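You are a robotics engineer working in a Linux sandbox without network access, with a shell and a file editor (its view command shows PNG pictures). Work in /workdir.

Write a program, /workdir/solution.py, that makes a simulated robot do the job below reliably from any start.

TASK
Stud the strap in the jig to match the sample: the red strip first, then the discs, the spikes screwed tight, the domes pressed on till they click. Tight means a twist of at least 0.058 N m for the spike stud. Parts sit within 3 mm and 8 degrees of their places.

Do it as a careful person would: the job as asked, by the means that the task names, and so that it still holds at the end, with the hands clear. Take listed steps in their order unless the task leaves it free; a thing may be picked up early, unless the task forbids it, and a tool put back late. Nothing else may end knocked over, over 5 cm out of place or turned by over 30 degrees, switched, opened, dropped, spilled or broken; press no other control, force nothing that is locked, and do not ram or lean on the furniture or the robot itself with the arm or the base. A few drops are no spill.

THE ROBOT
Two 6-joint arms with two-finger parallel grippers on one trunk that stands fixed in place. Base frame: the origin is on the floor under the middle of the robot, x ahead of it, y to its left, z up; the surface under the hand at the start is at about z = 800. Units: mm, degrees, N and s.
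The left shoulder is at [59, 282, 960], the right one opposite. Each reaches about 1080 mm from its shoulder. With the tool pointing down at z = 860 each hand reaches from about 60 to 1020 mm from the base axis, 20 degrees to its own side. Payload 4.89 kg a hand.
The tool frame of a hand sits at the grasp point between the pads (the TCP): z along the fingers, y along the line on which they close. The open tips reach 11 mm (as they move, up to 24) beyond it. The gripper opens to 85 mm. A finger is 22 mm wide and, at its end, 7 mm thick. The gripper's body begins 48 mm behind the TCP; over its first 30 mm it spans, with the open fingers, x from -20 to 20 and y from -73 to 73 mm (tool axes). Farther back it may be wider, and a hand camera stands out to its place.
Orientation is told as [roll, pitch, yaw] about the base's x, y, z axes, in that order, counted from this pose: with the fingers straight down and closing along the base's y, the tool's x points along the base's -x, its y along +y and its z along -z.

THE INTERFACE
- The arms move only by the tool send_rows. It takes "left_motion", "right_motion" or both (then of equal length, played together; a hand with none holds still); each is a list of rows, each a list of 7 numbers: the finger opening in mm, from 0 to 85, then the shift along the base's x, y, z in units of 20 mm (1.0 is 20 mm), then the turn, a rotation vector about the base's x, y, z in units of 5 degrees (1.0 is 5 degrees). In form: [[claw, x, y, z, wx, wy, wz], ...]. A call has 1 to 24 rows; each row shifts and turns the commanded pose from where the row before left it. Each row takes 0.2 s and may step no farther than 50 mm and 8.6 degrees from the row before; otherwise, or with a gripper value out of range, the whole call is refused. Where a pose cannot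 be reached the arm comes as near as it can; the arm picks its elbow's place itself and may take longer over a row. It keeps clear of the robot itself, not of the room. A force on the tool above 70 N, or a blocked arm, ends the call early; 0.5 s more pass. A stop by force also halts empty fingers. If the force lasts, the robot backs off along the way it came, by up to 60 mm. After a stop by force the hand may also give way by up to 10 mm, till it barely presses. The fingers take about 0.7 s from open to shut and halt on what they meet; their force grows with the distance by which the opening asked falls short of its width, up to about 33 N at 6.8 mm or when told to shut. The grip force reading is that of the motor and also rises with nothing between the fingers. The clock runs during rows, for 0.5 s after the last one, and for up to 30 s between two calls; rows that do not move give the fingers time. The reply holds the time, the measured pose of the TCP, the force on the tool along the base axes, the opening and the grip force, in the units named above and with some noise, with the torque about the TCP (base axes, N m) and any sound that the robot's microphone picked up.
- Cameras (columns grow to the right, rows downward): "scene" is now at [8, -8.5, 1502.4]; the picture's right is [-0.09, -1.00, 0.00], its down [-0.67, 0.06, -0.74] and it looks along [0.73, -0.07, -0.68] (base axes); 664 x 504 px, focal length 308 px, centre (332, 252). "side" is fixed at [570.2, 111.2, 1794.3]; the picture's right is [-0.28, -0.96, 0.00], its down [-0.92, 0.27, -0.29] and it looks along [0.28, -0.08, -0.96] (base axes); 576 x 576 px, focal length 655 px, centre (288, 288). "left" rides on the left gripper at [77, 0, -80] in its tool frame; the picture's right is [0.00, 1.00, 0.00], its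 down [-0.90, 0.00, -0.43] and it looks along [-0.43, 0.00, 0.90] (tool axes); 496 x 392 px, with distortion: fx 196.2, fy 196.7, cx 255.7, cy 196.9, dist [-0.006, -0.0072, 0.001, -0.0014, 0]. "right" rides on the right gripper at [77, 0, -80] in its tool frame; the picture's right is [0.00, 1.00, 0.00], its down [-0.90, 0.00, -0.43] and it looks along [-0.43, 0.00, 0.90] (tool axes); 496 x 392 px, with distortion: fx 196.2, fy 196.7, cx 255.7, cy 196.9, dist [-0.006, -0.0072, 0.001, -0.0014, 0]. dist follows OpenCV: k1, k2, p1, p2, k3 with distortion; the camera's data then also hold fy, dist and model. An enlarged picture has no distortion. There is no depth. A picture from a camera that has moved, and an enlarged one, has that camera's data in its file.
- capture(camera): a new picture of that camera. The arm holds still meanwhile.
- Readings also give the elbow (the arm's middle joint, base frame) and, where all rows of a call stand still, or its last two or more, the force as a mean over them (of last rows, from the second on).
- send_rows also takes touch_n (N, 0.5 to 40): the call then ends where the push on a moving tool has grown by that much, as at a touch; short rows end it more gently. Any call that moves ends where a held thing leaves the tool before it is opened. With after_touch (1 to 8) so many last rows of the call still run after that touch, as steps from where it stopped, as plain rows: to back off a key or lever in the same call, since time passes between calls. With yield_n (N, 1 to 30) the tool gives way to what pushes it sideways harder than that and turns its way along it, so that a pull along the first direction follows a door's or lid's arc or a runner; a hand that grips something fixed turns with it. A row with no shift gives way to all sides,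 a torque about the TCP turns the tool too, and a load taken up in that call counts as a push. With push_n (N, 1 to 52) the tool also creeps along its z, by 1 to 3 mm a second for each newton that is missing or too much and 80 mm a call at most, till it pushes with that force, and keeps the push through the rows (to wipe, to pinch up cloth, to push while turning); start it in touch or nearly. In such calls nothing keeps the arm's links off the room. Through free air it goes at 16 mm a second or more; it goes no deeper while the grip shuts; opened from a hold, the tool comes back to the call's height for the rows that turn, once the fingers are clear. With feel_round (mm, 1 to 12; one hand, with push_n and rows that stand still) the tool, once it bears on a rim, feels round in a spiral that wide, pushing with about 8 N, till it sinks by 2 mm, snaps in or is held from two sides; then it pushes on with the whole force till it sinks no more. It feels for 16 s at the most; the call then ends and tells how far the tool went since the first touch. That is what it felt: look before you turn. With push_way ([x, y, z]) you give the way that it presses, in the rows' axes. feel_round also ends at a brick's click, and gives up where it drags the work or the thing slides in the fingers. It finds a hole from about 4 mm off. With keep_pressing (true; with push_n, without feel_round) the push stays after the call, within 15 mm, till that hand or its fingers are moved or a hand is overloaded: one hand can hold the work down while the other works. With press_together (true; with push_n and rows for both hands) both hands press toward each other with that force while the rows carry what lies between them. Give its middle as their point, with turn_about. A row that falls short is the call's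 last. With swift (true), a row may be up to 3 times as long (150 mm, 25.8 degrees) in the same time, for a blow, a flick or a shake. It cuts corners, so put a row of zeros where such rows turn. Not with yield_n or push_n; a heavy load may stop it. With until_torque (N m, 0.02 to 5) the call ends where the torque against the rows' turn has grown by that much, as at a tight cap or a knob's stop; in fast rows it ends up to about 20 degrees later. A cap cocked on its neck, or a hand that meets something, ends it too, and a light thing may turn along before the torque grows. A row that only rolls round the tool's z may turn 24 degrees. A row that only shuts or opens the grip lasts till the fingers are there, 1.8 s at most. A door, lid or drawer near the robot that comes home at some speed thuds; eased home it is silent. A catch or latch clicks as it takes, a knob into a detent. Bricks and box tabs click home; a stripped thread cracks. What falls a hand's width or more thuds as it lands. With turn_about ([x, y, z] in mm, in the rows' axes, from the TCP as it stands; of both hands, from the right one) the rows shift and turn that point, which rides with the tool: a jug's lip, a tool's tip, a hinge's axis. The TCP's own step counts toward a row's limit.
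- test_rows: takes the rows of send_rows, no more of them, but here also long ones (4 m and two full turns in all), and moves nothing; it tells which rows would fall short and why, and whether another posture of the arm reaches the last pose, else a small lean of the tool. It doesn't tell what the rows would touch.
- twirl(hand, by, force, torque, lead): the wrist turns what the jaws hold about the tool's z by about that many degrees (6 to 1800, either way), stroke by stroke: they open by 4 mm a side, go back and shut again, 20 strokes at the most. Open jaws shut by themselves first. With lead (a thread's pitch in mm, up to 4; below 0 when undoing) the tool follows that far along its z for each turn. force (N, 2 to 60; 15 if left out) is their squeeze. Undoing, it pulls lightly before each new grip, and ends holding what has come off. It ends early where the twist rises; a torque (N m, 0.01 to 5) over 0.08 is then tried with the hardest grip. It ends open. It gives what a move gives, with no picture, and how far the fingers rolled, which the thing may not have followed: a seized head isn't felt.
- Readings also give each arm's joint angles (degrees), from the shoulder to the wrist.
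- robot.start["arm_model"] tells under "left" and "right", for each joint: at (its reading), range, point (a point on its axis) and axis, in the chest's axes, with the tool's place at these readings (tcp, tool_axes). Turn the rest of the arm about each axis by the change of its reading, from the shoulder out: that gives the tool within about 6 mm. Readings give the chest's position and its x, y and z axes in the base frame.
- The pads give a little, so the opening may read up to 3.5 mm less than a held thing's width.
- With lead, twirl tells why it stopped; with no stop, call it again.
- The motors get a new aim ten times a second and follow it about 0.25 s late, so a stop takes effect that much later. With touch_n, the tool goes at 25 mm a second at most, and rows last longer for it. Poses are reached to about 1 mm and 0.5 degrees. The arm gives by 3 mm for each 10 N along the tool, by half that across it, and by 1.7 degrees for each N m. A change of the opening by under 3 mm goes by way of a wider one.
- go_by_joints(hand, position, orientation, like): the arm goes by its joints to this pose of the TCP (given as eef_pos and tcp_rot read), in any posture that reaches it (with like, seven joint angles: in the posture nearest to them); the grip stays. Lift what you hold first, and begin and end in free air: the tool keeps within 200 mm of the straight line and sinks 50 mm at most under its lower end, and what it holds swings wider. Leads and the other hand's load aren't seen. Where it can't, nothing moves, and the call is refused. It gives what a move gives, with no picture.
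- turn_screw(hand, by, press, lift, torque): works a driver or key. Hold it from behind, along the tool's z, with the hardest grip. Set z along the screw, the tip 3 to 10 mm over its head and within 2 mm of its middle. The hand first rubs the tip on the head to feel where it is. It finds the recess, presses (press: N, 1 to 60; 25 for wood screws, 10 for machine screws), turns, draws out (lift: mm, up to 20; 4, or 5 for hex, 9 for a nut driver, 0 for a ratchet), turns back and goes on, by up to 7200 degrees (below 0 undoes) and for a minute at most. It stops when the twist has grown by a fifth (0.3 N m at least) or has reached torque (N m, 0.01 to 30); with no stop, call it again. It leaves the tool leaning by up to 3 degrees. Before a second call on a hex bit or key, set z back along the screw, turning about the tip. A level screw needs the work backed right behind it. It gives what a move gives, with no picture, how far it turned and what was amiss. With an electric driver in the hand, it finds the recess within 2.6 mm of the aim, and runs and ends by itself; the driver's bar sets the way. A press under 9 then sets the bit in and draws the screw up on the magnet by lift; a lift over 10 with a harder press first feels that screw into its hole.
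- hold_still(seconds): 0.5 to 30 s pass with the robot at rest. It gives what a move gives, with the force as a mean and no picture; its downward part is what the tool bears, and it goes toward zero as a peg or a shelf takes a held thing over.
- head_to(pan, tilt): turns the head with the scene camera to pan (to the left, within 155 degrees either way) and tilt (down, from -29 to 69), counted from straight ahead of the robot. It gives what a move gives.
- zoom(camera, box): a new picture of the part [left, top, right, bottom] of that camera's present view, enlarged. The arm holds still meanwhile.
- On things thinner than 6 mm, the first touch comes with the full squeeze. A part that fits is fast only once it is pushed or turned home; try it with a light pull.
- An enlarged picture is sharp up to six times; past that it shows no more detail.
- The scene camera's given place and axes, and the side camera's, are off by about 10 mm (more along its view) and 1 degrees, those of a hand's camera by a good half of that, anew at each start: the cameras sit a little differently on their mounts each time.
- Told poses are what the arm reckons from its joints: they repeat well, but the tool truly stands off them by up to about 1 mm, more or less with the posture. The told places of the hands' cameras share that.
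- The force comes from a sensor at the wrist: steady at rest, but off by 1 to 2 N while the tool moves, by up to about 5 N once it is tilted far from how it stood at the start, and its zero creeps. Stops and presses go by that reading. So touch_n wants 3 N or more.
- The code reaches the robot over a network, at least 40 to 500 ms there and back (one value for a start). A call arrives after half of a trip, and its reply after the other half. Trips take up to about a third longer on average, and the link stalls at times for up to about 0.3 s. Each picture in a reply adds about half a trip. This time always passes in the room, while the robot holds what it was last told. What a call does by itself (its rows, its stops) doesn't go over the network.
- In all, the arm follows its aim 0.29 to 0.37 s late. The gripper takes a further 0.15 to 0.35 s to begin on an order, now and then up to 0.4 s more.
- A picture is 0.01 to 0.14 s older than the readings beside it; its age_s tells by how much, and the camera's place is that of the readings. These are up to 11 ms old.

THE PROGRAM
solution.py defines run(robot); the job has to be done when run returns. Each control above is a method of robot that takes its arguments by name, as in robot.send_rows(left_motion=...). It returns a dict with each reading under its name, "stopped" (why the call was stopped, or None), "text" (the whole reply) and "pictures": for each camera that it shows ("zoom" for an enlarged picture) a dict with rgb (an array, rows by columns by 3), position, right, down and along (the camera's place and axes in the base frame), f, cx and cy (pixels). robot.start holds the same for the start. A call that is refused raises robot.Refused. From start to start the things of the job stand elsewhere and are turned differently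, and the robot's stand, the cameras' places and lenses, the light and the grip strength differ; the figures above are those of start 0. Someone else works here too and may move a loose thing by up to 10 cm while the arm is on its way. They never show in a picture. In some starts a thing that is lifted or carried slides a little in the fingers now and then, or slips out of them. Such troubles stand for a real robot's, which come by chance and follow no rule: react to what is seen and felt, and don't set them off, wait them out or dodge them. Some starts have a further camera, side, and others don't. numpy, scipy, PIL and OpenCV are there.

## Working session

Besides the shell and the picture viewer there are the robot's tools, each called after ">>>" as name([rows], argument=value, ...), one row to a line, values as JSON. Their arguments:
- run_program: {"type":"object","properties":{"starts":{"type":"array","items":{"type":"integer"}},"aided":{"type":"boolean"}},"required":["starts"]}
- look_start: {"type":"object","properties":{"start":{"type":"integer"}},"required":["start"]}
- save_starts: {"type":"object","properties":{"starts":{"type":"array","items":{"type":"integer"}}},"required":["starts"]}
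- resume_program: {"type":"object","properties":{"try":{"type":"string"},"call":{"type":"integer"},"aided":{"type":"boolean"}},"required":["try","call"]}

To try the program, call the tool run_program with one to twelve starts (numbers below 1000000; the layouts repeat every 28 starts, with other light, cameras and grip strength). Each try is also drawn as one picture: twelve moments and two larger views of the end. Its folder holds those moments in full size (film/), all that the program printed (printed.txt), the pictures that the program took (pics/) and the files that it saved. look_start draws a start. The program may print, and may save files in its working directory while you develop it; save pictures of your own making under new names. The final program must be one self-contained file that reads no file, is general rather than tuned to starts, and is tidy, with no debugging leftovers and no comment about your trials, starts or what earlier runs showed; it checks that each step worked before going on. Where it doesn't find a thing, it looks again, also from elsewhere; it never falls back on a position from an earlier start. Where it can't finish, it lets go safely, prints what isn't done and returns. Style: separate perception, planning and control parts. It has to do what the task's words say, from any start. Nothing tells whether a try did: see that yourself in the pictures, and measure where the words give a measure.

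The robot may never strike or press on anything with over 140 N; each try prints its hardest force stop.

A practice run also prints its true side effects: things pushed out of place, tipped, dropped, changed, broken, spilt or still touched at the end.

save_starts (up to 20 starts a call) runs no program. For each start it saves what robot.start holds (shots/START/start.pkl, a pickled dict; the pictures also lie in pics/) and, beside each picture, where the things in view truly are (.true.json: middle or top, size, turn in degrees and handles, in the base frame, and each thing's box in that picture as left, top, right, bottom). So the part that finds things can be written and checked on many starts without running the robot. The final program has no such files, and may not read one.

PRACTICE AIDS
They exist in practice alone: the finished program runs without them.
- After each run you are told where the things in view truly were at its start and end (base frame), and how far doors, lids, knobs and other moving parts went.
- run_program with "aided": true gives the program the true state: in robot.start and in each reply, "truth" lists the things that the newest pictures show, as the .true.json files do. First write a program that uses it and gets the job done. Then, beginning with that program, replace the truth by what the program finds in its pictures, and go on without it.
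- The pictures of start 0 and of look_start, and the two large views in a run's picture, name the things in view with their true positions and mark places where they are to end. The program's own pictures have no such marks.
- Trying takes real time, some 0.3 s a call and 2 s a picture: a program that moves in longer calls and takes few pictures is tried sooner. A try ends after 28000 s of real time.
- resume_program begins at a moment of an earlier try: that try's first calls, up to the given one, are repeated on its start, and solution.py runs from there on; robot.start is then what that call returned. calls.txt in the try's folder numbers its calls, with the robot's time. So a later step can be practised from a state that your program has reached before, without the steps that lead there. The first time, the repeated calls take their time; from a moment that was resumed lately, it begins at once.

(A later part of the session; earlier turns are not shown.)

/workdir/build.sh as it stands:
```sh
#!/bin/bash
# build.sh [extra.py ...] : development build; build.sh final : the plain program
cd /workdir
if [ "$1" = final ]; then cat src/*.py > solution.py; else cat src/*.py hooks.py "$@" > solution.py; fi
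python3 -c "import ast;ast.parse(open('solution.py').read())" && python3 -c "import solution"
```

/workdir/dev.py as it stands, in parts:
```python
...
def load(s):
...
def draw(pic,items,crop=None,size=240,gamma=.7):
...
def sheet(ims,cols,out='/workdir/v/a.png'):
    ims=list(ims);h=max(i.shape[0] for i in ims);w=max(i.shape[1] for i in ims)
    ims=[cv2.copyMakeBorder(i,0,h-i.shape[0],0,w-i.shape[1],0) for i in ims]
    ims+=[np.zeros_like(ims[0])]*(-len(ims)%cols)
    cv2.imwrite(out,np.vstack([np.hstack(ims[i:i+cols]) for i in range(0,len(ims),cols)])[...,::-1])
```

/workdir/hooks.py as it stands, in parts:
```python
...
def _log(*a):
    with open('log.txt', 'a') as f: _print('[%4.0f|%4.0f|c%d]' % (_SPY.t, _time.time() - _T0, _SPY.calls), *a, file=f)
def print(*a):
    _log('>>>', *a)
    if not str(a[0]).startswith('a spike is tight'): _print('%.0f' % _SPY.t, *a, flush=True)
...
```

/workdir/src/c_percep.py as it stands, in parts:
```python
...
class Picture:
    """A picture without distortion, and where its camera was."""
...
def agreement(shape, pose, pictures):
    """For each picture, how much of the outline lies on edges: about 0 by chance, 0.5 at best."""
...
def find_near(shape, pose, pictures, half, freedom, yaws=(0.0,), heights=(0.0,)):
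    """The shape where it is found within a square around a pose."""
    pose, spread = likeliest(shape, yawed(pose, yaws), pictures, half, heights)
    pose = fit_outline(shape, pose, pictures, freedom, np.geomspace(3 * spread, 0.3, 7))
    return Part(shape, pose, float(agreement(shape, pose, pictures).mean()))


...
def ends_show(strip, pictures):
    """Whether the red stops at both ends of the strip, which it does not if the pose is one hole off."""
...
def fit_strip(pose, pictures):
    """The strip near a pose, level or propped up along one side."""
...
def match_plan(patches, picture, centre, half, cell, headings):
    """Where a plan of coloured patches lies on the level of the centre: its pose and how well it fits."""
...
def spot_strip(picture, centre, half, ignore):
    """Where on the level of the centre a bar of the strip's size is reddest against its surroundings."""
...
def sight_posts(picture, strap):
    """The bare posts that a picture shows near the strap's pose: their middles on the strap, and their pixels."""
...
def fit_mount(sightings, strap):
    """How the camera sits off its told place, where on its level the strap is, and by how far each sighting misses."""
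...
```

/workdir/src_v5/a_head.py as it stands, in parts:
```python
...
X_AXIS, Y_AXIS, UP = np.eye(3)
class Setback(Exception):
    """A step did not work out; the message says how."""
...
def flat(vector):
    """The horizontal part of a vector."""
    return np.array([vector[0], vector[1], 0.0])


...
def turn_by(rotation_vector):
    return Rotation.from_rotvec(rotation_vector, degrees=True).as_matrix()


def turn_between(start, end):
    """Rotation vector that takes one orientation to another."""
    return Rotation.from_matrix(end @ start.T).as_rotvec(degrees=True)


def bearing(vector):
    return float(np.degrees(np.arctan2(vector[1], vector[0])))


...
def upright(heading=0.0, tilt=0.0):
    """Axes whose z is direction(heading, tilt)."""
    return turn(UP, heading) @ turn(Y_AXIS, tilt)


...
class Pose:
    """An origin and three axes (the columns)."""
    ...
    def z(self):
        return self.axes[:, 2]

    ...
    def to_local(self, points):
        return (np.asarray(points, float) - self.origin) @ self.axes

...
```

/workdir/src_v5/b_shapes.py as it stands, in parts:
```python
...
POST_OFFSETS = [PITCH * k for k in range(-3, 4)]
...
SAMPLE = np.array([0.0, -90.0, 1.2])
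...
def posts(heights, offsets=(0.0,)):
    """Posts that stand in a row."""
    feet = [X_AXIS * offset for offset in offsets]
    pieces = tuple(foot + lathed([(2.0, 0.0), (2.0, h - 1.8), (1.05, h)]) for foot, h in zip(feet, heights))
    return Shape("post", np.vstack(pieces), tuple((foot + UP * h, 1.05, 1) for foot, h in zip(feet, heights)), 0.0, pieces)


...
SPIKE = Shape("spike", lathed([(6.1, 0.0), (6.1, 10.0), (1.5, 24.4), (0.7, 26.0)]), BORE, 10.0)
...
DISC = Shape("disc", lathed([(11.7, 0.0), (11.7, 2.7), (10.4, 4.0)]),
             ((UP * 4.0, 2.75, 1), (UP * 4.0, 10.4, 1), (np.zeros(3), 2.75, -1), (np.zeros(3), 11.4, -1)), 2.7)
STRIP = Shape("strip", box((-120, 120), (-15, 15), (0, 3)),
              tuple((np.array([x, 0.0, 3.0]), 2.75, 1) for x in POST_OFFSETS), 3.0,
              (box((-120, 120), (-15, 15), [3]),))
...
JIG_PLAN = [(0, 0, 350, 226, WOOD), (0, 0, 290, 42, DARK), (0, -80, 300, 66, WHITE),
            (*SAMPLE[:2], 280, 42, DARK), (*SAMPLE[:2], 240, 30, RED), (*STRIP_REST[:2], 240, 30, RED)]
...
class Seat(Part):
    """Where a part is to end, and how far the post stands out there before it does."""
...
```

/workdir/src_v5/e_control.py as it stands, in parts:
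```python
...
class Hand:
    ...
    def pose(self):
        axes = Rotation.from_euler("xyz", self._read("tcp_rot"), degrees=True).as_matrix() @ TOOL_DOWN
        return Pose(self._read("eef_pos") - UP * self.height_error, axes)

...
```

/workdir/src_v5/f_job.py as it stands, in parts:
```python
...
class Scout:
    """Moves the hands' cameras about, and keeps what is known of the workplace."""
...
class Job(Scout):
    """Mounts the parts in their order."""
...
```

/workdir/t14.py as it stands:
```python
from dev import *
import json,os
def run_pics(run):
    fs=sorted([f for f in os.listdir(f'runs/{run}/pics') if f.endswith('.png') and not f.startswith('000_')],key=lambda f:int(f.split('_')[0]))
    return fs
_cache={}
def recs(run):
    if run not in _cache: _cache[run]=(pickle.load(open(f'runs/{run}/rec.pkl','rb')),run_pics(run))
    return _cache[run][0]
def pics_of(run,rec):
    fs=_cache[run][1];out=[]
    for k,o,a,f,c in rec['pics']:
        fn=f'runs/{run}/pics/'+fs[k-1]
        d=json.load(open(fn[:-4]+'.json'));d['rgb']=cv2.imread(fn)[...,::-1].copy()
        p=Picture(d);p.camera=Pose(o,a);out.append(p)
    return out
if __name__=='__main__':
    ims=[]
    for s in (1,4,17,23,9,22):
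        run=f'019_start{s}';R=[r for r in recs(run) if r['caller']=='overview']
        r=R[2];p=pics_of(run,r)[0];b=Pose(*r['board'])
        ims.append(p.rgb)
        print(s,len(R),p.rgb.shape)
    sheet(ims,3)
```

View /workdir/runs/023_start70/film.png

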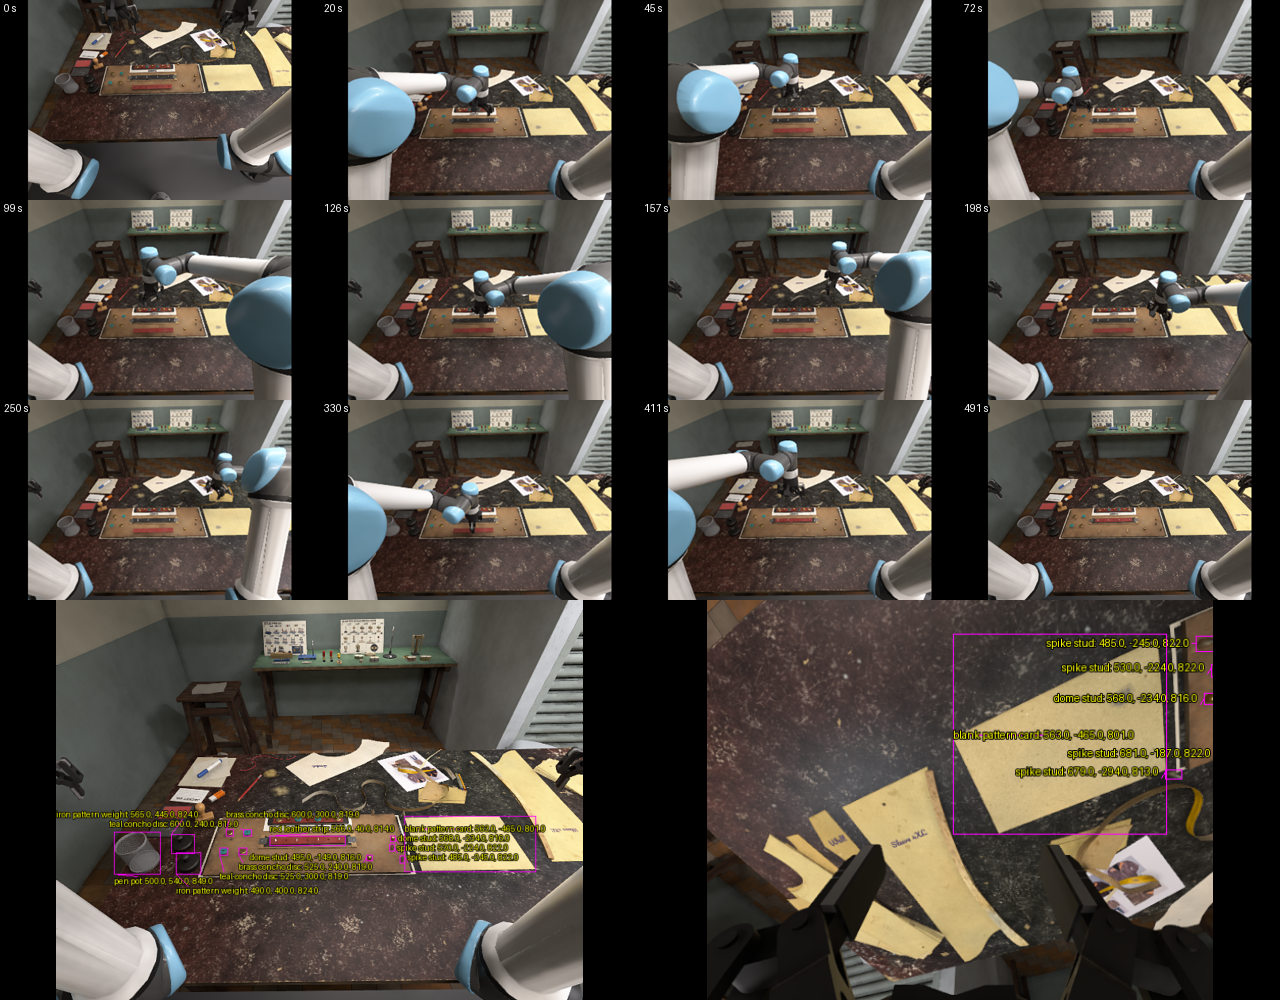

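```bash
cd /workdir && cat > x_strip.py <<'E'
_INJECT = 0.0
_CAP = 1500
_ma = Job.mount_all
def _m(s, shape):
    if shape is DISC: raise Setback('enough')
    _ma(s, shape)
Job.mount_all = _m
_se = Scout.search
def _s2(s, shapes, *a):
    if SPIKE not in shapes: _se(s, shapes, *a)
Scout.search = _s2
_so = sits_on
def sits_on(part, seat):
    r = _so(part, seat); _log('   sits_on', r, part.shape.name, part.pose.origin - seat.pose.origin, 'tilt %.2f' % part.pose.tilt, 'z', part.pose.z @ seat.pose.axes * 57.3, 'score %.2f' % part.score)
    return r
E
./build.sh x_strip.py
```

```text
(no output)
```

>>> run_program(starts=[70,98,126,58], aided=true)

```text
start 70: the program ran to its end; ended at 216 s after 141 calls; force stops 0; side effects: none; picture: runs/024_start70/film.png
truly, at the start (base frame, mm): red leather strip middle [485.0, 40.0, 818.0], turned -90.0 degrees; brass concho disc middle [525.0, 240.0, 819.0], turned 90.0 degrees; teal concho disc middle [525.0, 300.0, 819.0], turned 90.0 degrees; teal concho disc middle [600.0, 240.0, 819.0], turned 90.0 degrees; brass concho disc middle [600.0, 300.0, 819.0], turned 90.0 degrees; spike stud middle [679.0, -294.0, 813.0], turned 106.0 degrees; spike stud middle [485.0, -245.0, 822.0], turned 34.0 degrees; spike stud middle [681.0, -187.0, 822.0], turned -31.0 degrees; spike stud middle [530.0, -224.0, 822.0], turned 135.0 degrees; dome stud middle [568.0, -234.0, 816.0], turned 29.0 degrees; dome stud middle [678.0, -133.0, 816.0], turned -87.0 degrees; dome stud middle [495.0, -149.0, 816.0], turned 27.0 degrees; blank pattern card middle [563.0, -465.0, 801.0], turned 90.0 degrees; waist strap middle [565.0, 40.0, 817.0], turned -90.0 degrees; pocket flap pattern middle [810.0, -429.0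, 804.0], turned 90.0 degrees; studding board middle [565.0, 40.0, 810.0], turned -90.0 degrees
truly, at the end (base frame, mm): red leather strip middle [565.0, 41.0, 814.0], turned -90.0 degrees; brass concho disc middle [525.0, 240.0, 819.0], turned 90.0 degrees; teal concho disc middle [525.0, 300.0, 819.0], turned 90.0 degrees; teal concho disc middle [600.0, 240.0, 819.0], turned 90.0 degrees; brass concho disc middle [600.0, 300.0, 819.0], turned 90.0 degrees; spike stud middle [679.0, -294.0, 813.0], turned 106.0 degrees; spike stud middle [485.0, -245.0, 822.0], turned 34.0 degrees; spike stud middle [681.0, -187.0, 822.0], turned -31.0 degrees; spike stud middle [530.0, -224.0, 822.0], turned 135.0 degrees; dome stud middle [568.0, -234.0, 816.0], turned 29.0 degrees; dome stud middle [678.0, -133.0, 816.0], turned -87.0 degrees; dome stud middle [495.0, -149.0, 816.0], turned 27.0 degrees; pen pot middle [500.0, 540.0, 849.0], turned 90.0 degrees; blank pattern card middle [563.0, -465.0, 801.0], turned 90.0 degrees; iron pattern weight middle [565.0, 445.0, 824.0], turned 90.0 degrees; iron pattern weight middle [490.0, 400.0, 824.0], turned 90.0 degrees
29 setback: too few posts were made out to calibrate a camera by
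209 gave up: enough
209 not done: disc, spike, dome, disc, spike, dome, disc, spike, dome, disc, spike
216 end 66 pictures inject 0

start 98: the program ran to its end; ended at 166 s after 130 calls; force stops 0; side effects: none; picture: runs/024_start98/film.png
truly, at the start (base frame, mm): red leather strip middle [485.0, 40.0, 818.0], turned -90.0 degrees; brass concho disc middle [525.0, 240.0, 819.0], turned 90.0 degrees; teal concho disc middle [525.0, 300.0, 819.0], turned 90.0 degrees; teal concho disc middle [600.0, 240.0, 819.0], turned 90.0 degrees; brass concho disc middle [600.0, 300.0, 819.0], turned 90.0 degrees; spike stud middle [679.0, -294.0, 813.0], turned 106.0 degrees; spike stud middle [485.0, -245.0, 822.0], turned 34.0 degrees; spike stud middle [681.0, -187.0, 822.0], turned -31.0 degrees; spike stud middle [530.0, -224.0, 822.0], turned 135.0 degrees; dome stud middle [568.0, -234.0, 816.0], turned 29.0 degrees; dome stud middle [678.0, -133.0, 816.0], turned -87.0 degrees; dome stud middle [495.0, -149.0, 816.0], turned 27.0 degrees; tape measure middle [824.0, -296.0, 808.0], its own corners [[879.0, -554.0, 812.0], [756.0, 66.0, 816.0], [756.0, 65.0, 800.0], [878.0, -544.0, 800.0]], 50% lying open; pocket flap pattern middle [810.0, -429.0, 804.0], turned 90.0 degrees; pocket facing pattern middle [792.0, -471.0, 802.0], turned 90.0 degrees; waist tab pattern middle [796.0, -472.0, 803.0], turned 90.0 degrees
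truly, at the end (base frame, mm): red leather strip middle [565.0, 40.0, 814.0], turned -90.0 degrees; brass concho disc middle [525.0, 240.0, 819.0], turned 90.0 degrees; teal concho disc middle [525.0, 300.0, 819.0], turned 90.0 degrees; teal concho disc middle [600.0, 240.0, 819.0], turned 90.0 degrees; brass concho disc middle [600.0, 300.0, 819.0], turned 90.0 degrees; spike stud middle [679.0, -294.0, 813.0], turned 106.0 degrees; spike stud middle [485.0, -245.0, 822.0], turned 34.0 degrees; spike stud middle [681.0, -187.0, 822.0], turned -31.0 degrees; spike stud middle [530.0, -224.0, 822.0], turned 135.0 degrees; dome stud middle [568.0, -234.0, 816.0], turned 29.0 degrees; dome stud middle [678.0, -133.0, 816.0], turned -87.0 degrees; dome stud middle [495.0, -149.0, 816.0], turned 27.0 degrees; pen pot middle [500.0, 540.0, 849.0], turned 90.0 degrees; blank pattern card middle [563.0, -465.0, 801.0], turned 90.0 degrees; iron pattern weight middle [565.0, 445.0, 824.0], turned 90.0 degrees; iron pattern weight middle [490.0, 400.0, 824.0], turned 90.0 degrees
161 gave up: enough
161 not done: disc, spike, dome, disc, spike, dome, disc, spike, dome, disc, spike
166 end 59 pictures inject 0

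start 126: the program ran to its end; ended at 174 s after 127 calls; force stops 0; side effects: none; picture: runs/024_start126/film.png
truly, at the start (base frame, mm): red leather strip middle [485.0, 40.0, 818.0], turned -90.0 degrees; brass concho disc middle [525.0, 240.0, 819.0], turned 90.0 degrees; teal concho disc middle [525.0, 300.0, 819.0], turned 90.0 degrees; teal concho disc middle [600.0, 240.0, 819.0], turned 90.0 degrees; brass concho disc middle [600.0, 300.0, 819.0], turned 90.0 degrees; spike stud middle [679.0, -295.0, 813.0], turned 106.0 degrees; spike stud middle [485.0, -245.0, 822.0], turned 34.0 degrees; spike stud middle [681.0, -187.0, 822.0], turned -31.0 degrees; spike stud middle [530.0, -224.0, 822.0], turned 135.0 degrees; dome stud middle [568.0, -234.0, 816.0], turned 29.0 degrees; dome stud middle [678.0, -133.0, 816.0], turned -87.0 degrees; dome stud middle [495.0, -149.0, 816.0], turned 27.0 degrees; waist strap middle [565.0, 40.0, 817.0], turned -90.0 degrees; studding board middle [565.0, 40.0, 810.0], turned -90.0 degrees; sample card middle [645.0, 40.0, 828.0], turned -90.0 degrees; iron pattern weight middle [490.0, 400.0, 824.0], turned 90.0 degrees
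truly, at the end (base frame, mm): red leather strip middle [565.0, 40.0, 814.0], turned -90.0 degrees; brass concho disc middle [525.0, 240.0, 819.0], turned 90.0 degrees; teal concho disc middle [525.0, 300.0, 819.0], turned 90.0 degrees; teal concho disc middle [600.0, 240.0, 819.0], turned 90.0 degrees; brass concho disc middle [600.0, 300.0, 819.0], turned 90.0 degrees; spike stud middle [679.0, -295.0, 813.0], turned 106.0 degrees; spike stud middle [485.0, -245.0, 822.0], turned 34.0 degrees; spike stud middle [681.0, -187.0, 822.0], turned -31.0 degrees; spike stud middle [530.0, -224.0, 822.0], turned 135.0 degrees; dome stud middle [568.0, -234.0, 816.0], turned 29.0 degrees; dome stud middle [678.0, -133.0, 816.0], turned -87.0 degrees; dome stud middle [495.0, -149.0, 816.0], turned 27.0 degrees; pen pot middle [500.0, 540.0, 849.0], turned 90.0 degrees; blank pattern card middle [562.0, -465.0, 801.0], turned 90.0 degrees; iron pattern weight middle [565.0, 445.0, 824.0], turned 90.0 degrees; iron pattern weight middle [490.0, 400.0, 824.0], turned 90.0 degrees
168 gave up: enough
168 not done: disc, spike, dome, disc, spike, dome, disc, spike, dome, disc, spike
174 end 59 pictures inject 0

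start 58: the program ran to its end; ended at 203 s after 148 calls; force stops 0; side effects: none; picture: runs/024_start58/film.png
truly, at the start (base frame, mm): red leather strip middle [485.0, 40.0, 818.0], turned -90.0 degrees; brass concho disc middle [525.0, 240.0, 819.0], turned 90.0 degrees; teal concho disc middle [525.0, 300.0, 819.0], turned 90.0 degrees; teal concho disc middle [600.0, 240.0, 819.0], turned 90.0 degrees; brass concho disc middle [600.0, 300.0, 819.0], turned 90.0 degrees; spike stud middle [610.0, -189.0, 822.0], turned -53.0 degrees; spike stud middle [714.0, -243.0, 805.0], turned -102.0 degrees; spike stud middle [562.0, -197.0, 822.0], turned 78.0 degrees; spike stud middle [471.0, -276.0, 813.0], turned 66.0 degrees; dome stud middle [493.0, -240.0, 816.0], turned 180.0 degrees; dome stud middle [673.0, -185.0, 816.0], turned -120.0 degrees; dome stud middle [492.0, -152.0, 816.0], turned -28.0 degrees; sample card middle [645.0, 40.0, 828.0], turned -90.0 degrees; waist strap middle [565.0, 40.0, 817.0], turned -90.0 degrees; studding board middle [565.0, 40.0, 810.0], turned -90.0 degrees; blank pattern card middle [563.0, -465.0, 801.0], turned 90.0 degrees
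truly, at the end (base frame, mm): red leather strip middle [566.0, 40.0, 814.0], turned -90.0 degrees; brass concho disc middle [525.0, 240.0, 819.0], turned 90.0 degrees; teal concho disc middle [525.0, 300.0, 819.0], turned 90.0 degrees; teal concho disc middle [600.0, 240.0, 819.0], turned 90.0 degrees; brass concho disc middle [600.0, 300.0, 819.0], turned 90.0 degrees; spike stud middle [610.0, -189.0, 822.0], turned -53.0 degrees; spike stud middle [714.0, -243.0, 805.0], turned -102.0 degrees; spike stud middle [562.0, -197.0, 822.0], turned 78.0 degrees; spike stud middle [471.0, -276.0, 813.0], turned 66.0 degrees; dome stud middle [493.0, -240.0, 816.0], turned 180.0 degrees; dome stud middle [673.0, -185.0, 816.0], turned -120.0 degrees; dome stud middle [492.0, -152.0, 816.0], turned -28.0 degrees; pen pot middle [500.0, 540.0, 849.0], turned 90.0 degrees; blank pattern card middle [563.0, -465.0, 801.0], turned 90.0 degrees; iron pattern weight middle [565.0, 445.0, 824.0], turned 90.0 degrees; iron pattern weight middle [490.0, 400.0, 824.0], turned 90.0 degrees
197 gave up: enough
197 not done: disc, spike, dome, disc, spike, dome, disc, spike, dome, disc, spike
203 end 65 pictures inject 0
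```

```bash
cd /workdir; for s in 70 98 126 58; do echo == $s; grep -E '^\[' runs/024_start$s/log.txt | grep -vE 'taken|search|close left guess disc' | cut -c1-200; done
```

```text
== 70
[   0|   0|c0] inject 0
[  29|  31|c18] >>> setback: too few posts were made out to calibrate a camera by
[  59|  62|c36]   touch [565.23  90.6  812.7 ] felt 812.95
[  59|  62|c36] cal left [-0.3  -2.24  3.12] [ 0.16  0.31 -0.1 ] board [565.24  39.6  808.95] herr 0.00
[  65|  71|c44]    read_sample 0.33 [-0.17 -0.19  1.13]
[  65|  71|c44] sample ['brass', 'spike 0.35', 'dome 0.43', 'teal', 'spike 0.33', 'dome 0.37', 'teal', 'spike 0.34', 'dome 0.37', 'brass', 'spike 0.36']
[  84|  90|c56]    sits_on False disc [-39.95 302.12   1.  ] tilt 0.00 z [ 0.   0.  57.3] score 0.37
[  84|  90|c56]    sits_on False disc [-39.92  98.12   1.  ] tilt 0.00 z [ 0.   0.  57.3] score 0.37
[  91|  97|c62]    sits_on False disc [ 35.15 234.03   1.12] tilt 0.00 z [ 0.   0.  57.3] score 0.34
[  91|  97|c62]    sits_on False disc [ 35.16 166.03   1.12] tilt 0.00 z [ 0.   0.  57.3] score 0.34
[  99| 104|c68]    sits_on False disc [-39.92 294.1    1.  ] tilt 0.00 z [ 0.   0.  57.3] score 0.40
[  99| 104|c68]    sits_on False disc [-39.92 226.1    1.  ] tilt 0.00 z [ 0.   0.  57.3] score 0.40
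[ 106| 112|c74]    sits_on False disc [ 35.13 362.17   1.  ] tilt 0.00 z [ 0.   0.  57.3] score 0.33
[ 106| 112|c74]    sits_on False disc [ 35.15 158.17   1.  ] tilt 0.00 z [ 0.   0.  57.3] score 0.33
[ 144| 151|c93]   touch [565.72 -11.52 812.95] felt 813.15
[ 144| 151|c93] cal right [ 3.13 -1.35  7.  ] [-0.48 -0.11  0.04] board [565.24  39.6  808.95] herr 0.20
[ 155| 169|c104]   close right guess strip 0.38 t0 [ 3. 81.] -> strip 0.57 at [-0.  79.5  9.6] tilt 0 err [ 0.8 -0.4  0.5] true tilt 0
[ 155| 169|c104]    sits_on False strip [-79.48  -0.03   4.08] tilt 0.18 z [-0.1   0.15 57.3 ] score 0.57
[ 172| 192|c114]    locate 0.37 [0.01 0.02 0.04]
[ 180| 206|c123]   close left guess strip 0.57 t0 [-0. 79.] -> strip 0.57 at [ 0.1 80.   9.2] tilt 0 err [ 0.3 -0.3  0.2] true tilt 0
[ 180| 206|c123]    sits_on False strip [-79.98   0.11   3.75] tilt 0.14 z [ 0.14 -0.04 57.3 ] score 0.57
[ 180| 206|c123] take left strip lean -0 head -90 x -0.0 hold 2.9
[ 200| 229|c131]   down at 0.0 off [-0.45  0.36  2.45] fall 2.3 lean 0.0 g30.0/32 F[-0.4  0.3  0.9]
[ 209| 245|c140]   inspect strip 0.42 at [ 0.4 -0.1  4.7] tilt 1 err [ 0.4 -1.  -0.3] true tilt 0 off [ 0.11  0.38 -0.76] tilt 0.5
[ 209| 245|c140]    sits_on True strip [ 0.11  0.38 -0.76] tilt 0.51 z [ 0.14  0.49 57.3 ] score 0.42
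[ 209| 245|c140] >>> gave up: enough
[ 209| 245|c140] >>> not done: disc, spike, dome, disc, spike, dome, disc, spike, dome, disc, spike
[ 216| 248|c141] >>> end 66 pictures inject 0
== 98
[   0|   0|c0] inject 0
[  39|  41|c25]   touch [564.49  91.13 812.7 ] felt 812.63
[  39|  41|c25] cal left [  0.59   4.55 -12.92] [-0.2   0.22  0.16] board [564.45  40.13 808.63] herr 0.00
[  44|  49|c33]    read_sample 0.37 [-0.02 -0.02  0.5 ]
[  44|  49|c33] sample ['brass', 'spike 0.40', 'dome 0.44', 'teal', 'spike 0.35', 'dome 0.38', 'teal', 'spike 0.37', 'dome 0.35', 'brass', 'spike 0.43']
[  59|  70|c45]    sits_on False disc [-40.07 302.12   1.07] tilt 0.00 z [ 0.   0.  57.3] score 0.40
[  59|  70|c45]    sits_on False disc [-40.23  98.12   1.07] tilt 0.00 z [ 0.   0.  57.3] score 0.40
[  65|  77|c51]    sits_on False disc [ 34.83 234.19   1.12] tilt 0.00 z [ 0.   0.  57.3] score 0.38
[  65|  77|c51]    sits_on False disc [ 34.78 166.19   1.12] tilt 0.00 z [ 0.   0.  57.3] score 0.38
[  70|  83|c57]    sits_on False disc [-40.19 294.01   1.17] tilt 0.00 z [ 0.   0.  57.3] score 0.38
[  70|  83|c57]    sits_on False disc [-40.25 226.01   1.17] tilt 0.00 z [ 0.   0.  57.3] score 0.38
[  76|  90|c63]    sits_on False disc [ 34.9  362.26   1.  ] tilt 0.00 z [ 0.   0.  57.3] score 0.40
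[  76|  90|c63]    sits_on False disc [ 34.74 158.26   1.  ] tilt 0.00 z [ 0.   0.  57.3] score 0.40
[ 108| 121|c82]   touch [564.46 -10.63 812.63] felt 812.67
[ 108| 121|c82] cal right [-1.79  6.2  12.38] [-0.17  0.62 -0.07] board [564.45  40.13 808.63] herr 0.04
[ 116| 135|c93]   close right guess strip 0.40 t0 [ 3. 81.] -> strip 0.59 at [ 0.1 80.   9.3] tilt 0 err [-0.5  0.3 -0.1] true tilt 0
[ 116| 135|c93]    sits_on False strip [-79.96   0.16   3.79] tilt 0.09 z [ 0.02 -0.09 57.3 ] score 0.59
[ 131| 152|c103]    locate 0.40 [ 0.01  0.02 -0.2 ]
[ 136| 162|c112]   close left guess strip 0.59 t0 [ 0. 80.] -> strip 0.58 at [-0.2 80.1  9.1] tilt 0 err [-0.7  0.  -0.2] true tilt 0
[ 136| 162|c112]    sits_on False strip [-80.12  -0.12   3.64] tilt 0.18 z [ 0.17  0.04 57.3 ] score 0.58
[ 136| 163|c112] take left strip lean -0 head -90 x -0.0 hold 2.9
[ 153| 187|c120]   down at 0.0 off [ 0.64 -0.05  2.54] fall 2.5 lean 0.2 g30.0/40 F[0.1 0.2 1.2]
[ 161| 201|c129]   inspect strip 0.44 at [-0.2  0.2  5.2] tilt 0 err [-0.8 -0.  -0.2] true tilt 0 off [-0.23 -0.21 -0.34] tilt 0.2
[ 161| 201|c129]    sits_on True strip [-0.23 -0.21 -0.34] tilt 0.24 z [ 0.2  -0.13 57.3 ] score 0.44
[ 161| 201|c129] >>> gave up: enough
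[ 161| 201|c129] >>> not done: disc, spike, dome, disc, spike, dome, disc, spike, dome, disc, spike
[ 166| 205|c130] >>> end 59 pictures inject 0
== 126
[   0|   0|c0] inject 0
[  37|  38|c22]   touch [564.21  92.21 812.7 ] felt 812.37
[  37|  39|c22] cal left [ 2.09 -1.44  0.26] [-0.28  0.26 -0.6 ] board [564.33  41.22 808.37] herr 0.00
[  42|  47|c30]    read_sample 0.36 [ 0.18 -0.   -0.31]
[  42|  47|c30] sample ['brass', 'spike 0.36', 'dome 0.47', 'teal', 'spike 0.36', 'dome 0.43', 'teal', 'spike 0.36', 'dome 0.41', 'brass', 'spike 0.42']
[  58|  68|c42]    sits_on False disc [-40.44 302.     1.  ] tilt 0.00 z [ 0.   0.  57.3] score 0.40
[  58|  68|c42]    sits_on False disc [-40.04  98.     1.  ] tilt 0.00 z [ 0.   0.  57.3] score 0.40
[  64|  76|c48]    sits_on False disc [ 34.83 233.94   1.07] tilt 0.00 z [ 0.   0.  57.3] score 0.36
[  64|  76|c48]    sits_on False disc [ 34.96 165.94   1.07] tilt 0.00 z [ 0.   0.  57.3] score 0.36
[  71|  84|c54]    sits_on False disc [-40.2  293.83   1.16] tilt 0.00 z [ 0.   0.  57.3] score 0.33
[  71|  84|c54]    sits_on False disc [-40.07 225.83   1.16] tilt 0.00 z [ 0.   0.  57.3] score 0.33
[  77|  91|c60]    sits_on False disc [ 34.52 361.82   1.09] tilt 0.00 z [ 0.   0.  57.3] score 0.43
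[  77|  91|c60]    sits_on False disc [ 34.92 157.82   1.09] tilt 0.00 z [ 0.   0.  57.3] score 0.43
[ 111| 127|c79]   touch [565.15 -10.85 812.37] felt 812.85
[ 111| 127|c79] cal right [-2.38 -4.28  5.42] [-0.83 -0.67  0.4 ] board [564.33  41.22 808.37] herr 0.48
[ 120| 141|c90]   close right guess strip 0.38 t0 [ 0. 78.] -> strip 0.58 at [-0.8 79.   9. ] tilt 0 err [ 0.3  0.3 -0.6] true tilt 0
[ 120| 141|c90]    sits_on False strip [-78.99  -0.96   3.49] tilt 0.10 z [ 0.08  0.07 57.3 ] score 0.58
[ 135| 159|c100]    locate 0.43 [0.04 0.08 0.08]
[ 142| 171|c109]   close left guess strip 0.58 t0 [-1. 79.] -> strip 0.57 at [ 0.1 79.9  9. ] tilt 0 err [-0.5  1.2 -0.7] true tilt 0
[ 142| 171|c109]    sits_on False strip [-79.87  -0.08   3.47] tilt 0.25 z [ 0.1   0.23 57.3 ] score 0.57
[ 142| 172|c109] take left strip lean -0 head -90 x -0.0 hold 2.9
[ 160| 195|c117]   down at 0.0 off [ 0.63 -0.25  3.47] fall 3.1 lean 0.1 g29.9/20 F[0.  0.6 0.4]
[ 168| 209|c126]   inspect strip 0.44 at [-0.3 -0.1  5.1] tilt 0 err [-0.5  1.  -0.6] true tilt 0 off [ 0.08 -0.3  -0.44] tilt 0.4
[ 168| 209|c126]    sits_on True strip [ 0.08 -0.3  -0.44] tilt 0.37 z [ 0.   -0.37 57.3 ] score 0.44
[ 168| 209|c126] >>> gave up: enough
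[ 168| 209|c126] >>> not done: disc, spike, dome, disc, spike, dome, disc, spike, dome, disc, spike
[ 174| 213|c127] >>> end 59 pictures inject 0
== 58
[   0|   0|c0] inject 0
[  37|  39|c22]   touch [565.32  91.89 812.7 ] felt 812.65
[  37|  40|c22] cal left [-6.02  1.9  -2.37] [ 0.03 -0.2   0.08] board [565.27  40.89 808.65] herr 0.00
[  42|  48|c30]    read_sample 0.35 [ 0.28 -0.02  0.45]
[  42|  48|c30] sample ['brass', 'spike 0.37', 'dome 0.43', 'teal', 'spike 0.34', 'dome 0.39', 'teal', 'spike 0.38', 'dome 0.39', 'brass', 'spike 0.42']
[  58|  70|c42]    sits_on False disc [-40.13 293.8    1.41] tilt 0.00 z [ 0.   0.  57.3] score 0.39
[  58|  70|c42]    sits_on False disc [-40.2  225.8    1.41] tilt 0.00 z [ 0.   0.  57.3] score 0.39
[  64|  77|c48]    sits_on False disc [-40.11 301.69   1.31] tilt 0.00 z [ 0.   0.  57.3] score 0.40
[  64|  77|c48]    sits_on False disc [-40.31  97.69   1.31] tilt 0.00 z [ 0.   0.  57.3] score 0.40
[  71|  84|c54]    sits_on False disc [ 34.99 233.89   1.1 ] tilt 0.00 z [ 0.   0.  57.3] score 0.40
[  71|  84|c54]    sits_on False disc [ 34.92 165.89   1.1 ] tilt 0.00 z [ 0.   0.  57.3] score 0.40
[  77|  92|c60]    sits_on False disc [ 35.15 361.81   1.05] tilt 0.00 z [ 0.   0.  57.3] score 0.40
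[  77|  92|c60]    sits_on False disc [ 34.95 157.81   1.05] tilt 0.00 z [ 0.   0.  57.3] score 0.40
[ 112| 128|c81]   touch [565.45 -10.93 812.65] felt 812.33
[ 112| 128|c81] cal right [-2.49  0.81 -1.33] [ 0.34 -0.34 -0.42] board [565.27  40.89 808.65] herr -0.32
[ 121| 142|c92]   close right guess strip 0.38 t0 [-0. 81.] -> strip 0.58 at [-0.9 79.7  9.3] tilt 0 err [ 0.5  0.  -0. ] true tilt 0
[ 121| 142|c92]    sits_on False strip [-79.74  -0.86   3.81] tilt 0.10 z [ 0.1   0.04 57.3 ] score 0.58
[ 136| 162|c102]    locate 0.40 [ 0.08 -0.12  0.07]
[ 142| 174|c111]   close left guess strip 0.58 t0 [-1. 80.] -> strip 0.58 at [-0.3 80.   9.4] tilt 0 err [0.4 0.6 0.1] true tilt 0
[ 142| 174|c111]    sits_on False strip [-79.96  -0.14   3.91] tilt 0.16 z [-0.1   0.12 57.3 ] score 0.58
[ 142| 174|c111] take left strip lean -0 head -90 x 0.0 hold 2.9
[ 161| 200|c120]   down at -0.0 off [ 0.05 -0.28  3.1 ] fall 3.0 lean 0.2 g30.0/44 F[-0.2  0.   0.3]
[ 169| 213|c129]   inspect strip 0.37 at [-0.3 -0.9  5.1] tilt 4 err [ 0.2  0.5 -0.3] true tilt 0 off [ 0.98 -0.26 -0.44] tilt 4.1
[ 169| 213|c129]    sits_on False strip [ 0.98 -0.26 -0.44] tilt 4.11 z [ 0.03  4.11 57.15] score 0.37
[ 180| 225|c133]   touch [565.28 -10.23 815.65] felt 815.75
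[ 189| 238|c138]   touch [565.42  91.77 815.65] felt 815.77
[ 197| 251|c147]   inspect strip 0.40 at [-0.1 -0.6  5.2] tilt 0 err [-0.   0.7 -0.2] true tilt 0 off [ 0.61 -0.12 -0.33] tilt 0.2
[ 197| 251|c147]    sits_on True strip [ 0.61 -0.12 -0.33] tilt 0.24 z [ 0.01  0.24 57.3 ] score 0.40
[ 197| 251|c147] >>> gave up: enough
[ 197| 251|c147] >>> not done: disc, spike, dome, disc, spike, dome, disc, spike, dome, disc, spike
[ 203| 256|c148] >>> end 65 pictures inject 0
```

```bash
cd /workdir && cat > t38.py <<'E'
from t14 import *
def allpics(run,err=Pose(np.zeros(3))):
    out=[]
    for f in run_pics(run):
        fn=f'runs/{run}/pics/'+f;d=json.load(open(fn[:-4]+'.json'));d['rgb']=cv2.imread(fn)[...,::-1].copy()
        p=Picture(d,err);p.name=f;out.append(p)
    return out
if __name__=='__main__':
  R=recs('024_start70');b=Pose(*R[-1]['board'])
  for run in ('023_start70','024_start70'):
    P=allpics(run)
    ov=P[1];yaws=bearing(b.axes[:,0])+np.arange(-6,7)
    strap=match_plan(JIG_PLAN,ov,b.origin+UP*4,60,3,yaws)[0];print(run,[p.name for p in P[:9]],strap.origin,bearing(strap.axes[:,0]))
    pics=[P[i] for i in (3,2,4,6,5,7)]
    error,sightings=Pose(np.zeros(3)),[]
    for picture in pics:
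        picture.camera=picture.told@error
        new=sight_posts(picture,strap);sightings+=new
        error,strap,misses=fit_mount(sightings,strap)
        print(picture.name,[s[1][[0,2]].tolist() for s in new],error.origin,turn_between(np.eye(3),error.axes),strap.origin,misses.round(1))
    sightings=[s for s,m in zip(sightings,misses) if m<.6]
    e,st,m=fit_mount(sightings,Pose(flat(strap.origin)+UP*812.95,strap.axes));print('final',len(sightings),e.origin,turn_between(np.eye(3),e.axes),st.origin,m.round(1))
    row=posts([12,9,12,9,12,9,12],POST_OFFSETS)
    if run[:3]=='023': sheet([draw(p,[(row,st)],gamma=.8) for p in pics],3)
E
python3 t38.py
```

```text
023_start70 ['005_scene.png', '008_zoom.png', '010_zoom.png', '013_zoom.png', '015_zoom.png', '017_zoom.png', '020_zoom.png', '022_zoom.png', '030_zoom.png'] [566.94  38.3  812.95] 89.98082131388472
013_zoom.png [[-102.0, 6.0], [-68.0, 4.5], [-34.0, 6.0], [0.0, 4.5]] [-0.03 -0.66  4.  ] [0.11 0.18 0.08] [567.03  38.79 812.95] [0.  0.1 0.1 0. ]
010_zoom.png [[-102.0, 6.0], [-68.0, 4.5], [-34.0, 6.0], [0.0, 4.5]] [-0.54 -2.2   3.07] [0.13 0.36 0.16] [565.54  39.66 812.95] [0.  0.1 0.1 0.  0.  0.  0.  0. ]
015_zoom.png [[-102.0, 4.5], [-68.0, 4.5]] [-1.11 -1.43  3.1 ] [0.43 0.6  0.22] [565.52  39.81 812.95] [0.2 0.1 0.1 0.1 0.  0.  0.  0.1 1.8 0.2]
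020_zoom.png [[0.0, 4.5], [34.0, 6.0], [68.0, 4.5], [102.0, 6.0]] [-1.18 -1.74  3.1 ] [ 0.33  0.61 -0.11] [565.19  39.77 812.95] [0.2 0.1 0.1 0.1 0.  0.  0.  0.1 1.9 0.2 0.1 0.1 0.1 0.1]
017_zoom.png [[0.0, 4.5], [34.0, 6.0], [68.0, 4.5], [102.0, 6.0]] [-0.95 -2.23  3.07] [ 0.17  0.52 -0.09] [565.16  39.72 812.95] [0.2 0.1 0.1 0.1 0.  0.  0.  0.1 1.9 0.2 0.1 0.1 0.1 0.  0.1 0.1 0.  0.1]
022_zoom.png [[0.0, 4.5], [34.0, 6.0], [68.0, 4.5], [102.0, 4.5]] [-0.83 -2.26  3.09] [ 0.14  0.51 -0.04] [565.25  39.75 812.95] [0.2 0.2 0.2 0.1 0.1 0.1 0.1 0.1 2.  0.2 0.1 0.1 0.1 0.1 0.  0.1 0.  0.1 0.1 0.2 0.2 0.2]
final 21 [-0.65 -2.58  3.09] [ 0.03  0.45 -0.05] [565.27  39.75 812.95] [0.2 0.1 0.2 0.1 0.1 0.1 0.1 0.1 0.1 0.1 0.1 0.1 0.1 0.1 0.1 0.  0.1 0.1 0.2 0.2 0.2]
024_start70 ['005_scene.png', '008_zoom.png', '010_zoom.png', '013_zoom.png', '015_zoom.png', '017_zoom.png', '020_zoom.png', '022_zoom.png', '025_zoom.png'] [566.94  38.3  812.95] 89.98082131388472
013_zoom.png [[-102.0, 6.0], [-68.0, 4.5], [-34.0, 6.0], [0.0, 4.5]] [-0.01 -0.66  3.94] [0.12 0.2  0.09] [566.9   38.61 812.95] [0.  0.1 0.  0. ]
010_zoom.png [[-102.0, 6.0], [-34.0, 6.0], [0.0, 4.5]] [-0.28 -2.08  2.96] [0.22 0.3  0.14] [565.34  39.59 812.95] [0. 0. 0. 0. 0. 0. 0.]
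015_zoom.png [[-102.0, 4.5], [-68.0, 4.5]] [-0.65 -1.07  2.94] [0.57 0.45 0.2 ] [565.41  39.66 812.95] [0.1 0.  0.1 0.  0.1 0.  0.1 1.6 0.5]
020_zoom.png [[0.0, 4.5], [34.0, 6.0], [68.0, 4.5], [102.0, 6.0]] [-0.71 -1.37  2.98] [ 0.45  0.47 -0.01] [565.25  39.71 812.95] [0.1 0.  0.1 0.1 0.1 0.1 0.1 1.7 0.4 0.2 0.  0.1 0.2]
017_zoom.png [[0.0, 4.5], [34.0, 6.0], [68.0, 4.5], [102.0, 6.0]] [-0.52 -1.81  2.97] [ 0.31  0.42 -0.02] [565.2   39.74 812.95] [0.1 0.  0.1 0.1 0.1 0.1 0.1 1.8 0.4 0.1 0.1 0.1 0.2 0.1 0.1 0.1 0. ]
022_zoom.png [[0.0, 4.5], [34.0, 6.0], [68.0, 4.5], [102.0, 4.5]] [-0.61 -1.9   2.94] [0.28 0.46 0.01] [565.22  39.77 812.95] [0.1 0.  0.1 0.  0.1 0.1 0.1 1.9 0.3 0.1 0.1 0.1 0.2 0.  0.1 0.1 0.  0.  0.2 0.1 0.1]
final 20 [-0.48 -2.23  2.95] [0.16 0.42 0.01] [565.24  39.77 812.95] [0.1 0.  0.1 0.1 0.1 0.1 0.1 0.3 0.1 0.1 0.1 0.2 0.1 0.1 0.1 0.  0.1 0.2 0.1 0. ]
```

View /workdir/v/a.png

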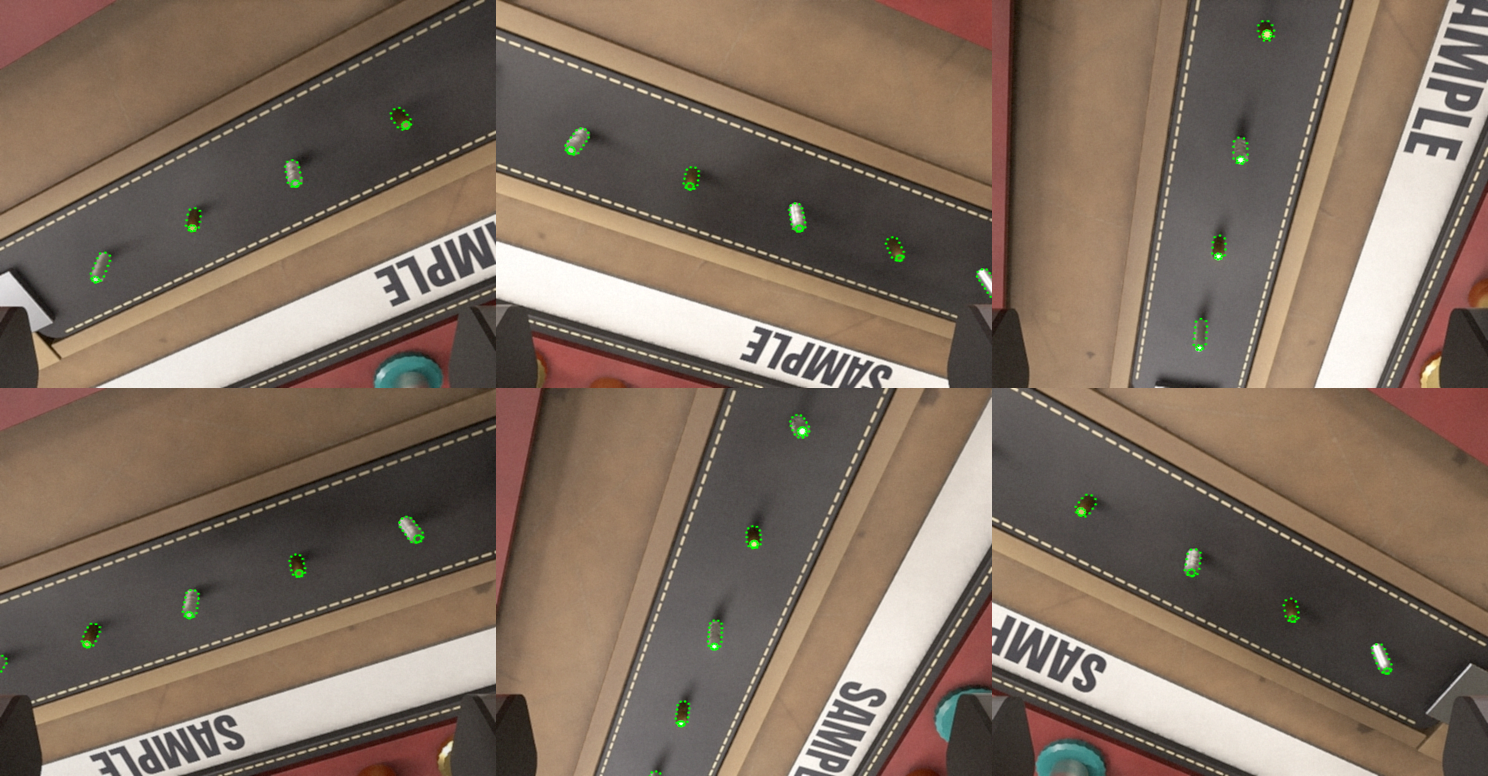

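```bash
cd /workdir && cat > t39.py <<'E'
from t38 import *
err=Pose(np.array([-0.65,-2.58,3.09]),turn_by([0.03,0.45,-0.05]))
P=allpics('023_start70',err);b=Pose(np.array([565.27,39.75,808.95]),upright(90));seat=Seat(STRIP,b@Pose(UP*4))
if __name__=='__main__':
    print([(i,p.name[:3],b.to_local(p.told.origin).round().astype(int).tolist()) for i,p in enumerate(P) if i>=98])
E
python3 t39.py
```

```text
[(98, '237', [73, 26, 160]), (99, '240', [33, 69, 160]), (100, '241', [33, 69, 160]), (101, '243', [-26, 71, 161]), (102, '244', [-26, 71, 161]), (103, '246', [-22, 153, 170]), (104, '247', [-22, 153, 170]), (105, '249', [36, 147, 171]), (106, '250', [36, 147, 171]), (107, '252', [73, 101, 171]), (108, '253', [73, 101, 171]), (109, '270', [70, 32, 167]), (110, '271', [70, 32, 167]), (111, '273', [-19, 74, 167]), (112, '274', [-19, 74, 167]), (113, '286', [-55, 54, 168]), (114, '287', [-55, 54, 168]), (115, '289', [32, 69, 167]), (116, '290', [32, 69, 168]), (117, '293', [76, -7, 168]), (118, '294', [76, -7, 168]), (119, '296', [33, 70, 250]), (120, '298', [72, 26, 171]), (121, '299', [72, 26, 171]), (122, '301', [32, 70, 171]), (123, '302', [32, 69, 171]), (124, '304', [-27, 72, 171]), (125, '305', [-26, 72, 171]), (126, '308', [13, 75, 275]), (127, '310', [-26, 72, 171]), (128, '311', [-26, 72, 171]), (129, '313', [32, 70, 171]), (130, '314', [32, 70, 171]), (131, '316', [72, 26, 171]), (132, '317', [72, 27, 171]), (133, '319', [63, 44, 301]), (134, '322', [72, 26, 171]), (135, '323', [72, 26, 171]), (136, '325', [32, 69, 171]), (137, '326', [32, 69, 171]), (138, '328', [-27, 71, 171]), (139, '329', [-27, 72, 171]), (140, '331', [-26, 72, 325]), (141, '333', [-26, 71, 171]), (142, '334', [-26, 71, 171]), (143, '336', [33, 69, 171]), (144, '337', [33, 69, 170]), (145, '340',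 [72, 26, 170]), (146, '341', [72, 26, 170]), (147, '343', [33, 70, 250]), (148, '345', [71, 26, 171]), (149, '346', [71, 26, 171]), (150, '348', [32, 69, 171]), (151, '349', [32, 69, 171]), (152, '351', [-28, 71, 171]), (153, '352', [-28, 71, 171])]
```

```bash
cd /workdir && cat > t40.py <<'E'
from t39 import *
def rep(n,s,pics): print(n,'score %.2f'%s.score,'off',seat.pose.to_local(s.pose.origin),'z',s.pose.z@b.axes*57.3,'ends',ends_show(s,pics),'sits',sits_on(s,seat))
for n,(i,j) in enumerate([(109,113),(113,119)]):
    pics=P[i:j];s=find_near(STRIP,seat.pose,pics,4,(2,2,3,4,4,2),heights=(0,2,4));rep('inspect',s,pics)
    print('  truth score',agreement(STRIP,seat.pose,pics))
    if n==0: ims=[draw(p,[(STRIP,s.pose)],gamma=.8) for p in pics]
for i in (119,126,133,140,147):
    g=spot_strip(P[i],b.origin+UP*8,330,lambda pl:(np.abs(b.to_local(pl)-SAMPLE)[...,:2]<(135,24)).all(-1))
    pics=P[i+1:i+7];s=fit_strip(g.pose,pics);rep('see',s,pics)
    if i==119: ims+=[draw(p,[(STRIP,s.pose)],gamma=.8) for p in pics[:2]]
sheet(ims,3)
E
python3 t40.py
```

```text
inspect score 0.37 off [ 0.04 -1.34 -0.28] z [-0.09  3.48 57.19] ends True sits False
  truth score [0.05 0.15 0.16 0.23]
inspect score 0.40 off [-0.   -1.02 -0.49] z [-0.    0.25 57.3 ] ends True sits True
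  truth score [0.13 0.13 0.14 0.22 0.05 0.09]
see score 0.38 off [ 0.15 -1.03 -0.28] z [ 0.05  0.09 57.3 ] ends True sits True
see score 0.37 off [ 0.19 -0.91 -0.17] z [ 0.04  0.16 57.3 ] ends True sits True
see score 0.38 off [ -9.65  18.8  -13.56] z [  0.26 -37.3   43.49] ends False sits False
see score 0.37 off [ 0.13 -1.37 -0.37] z [ 0.17  2.49 57.25] ends True sits False
see score 0.38 off [-12.    18.73 -13.52] z [  0.3  -37.35  43.45] ends False sits False
```

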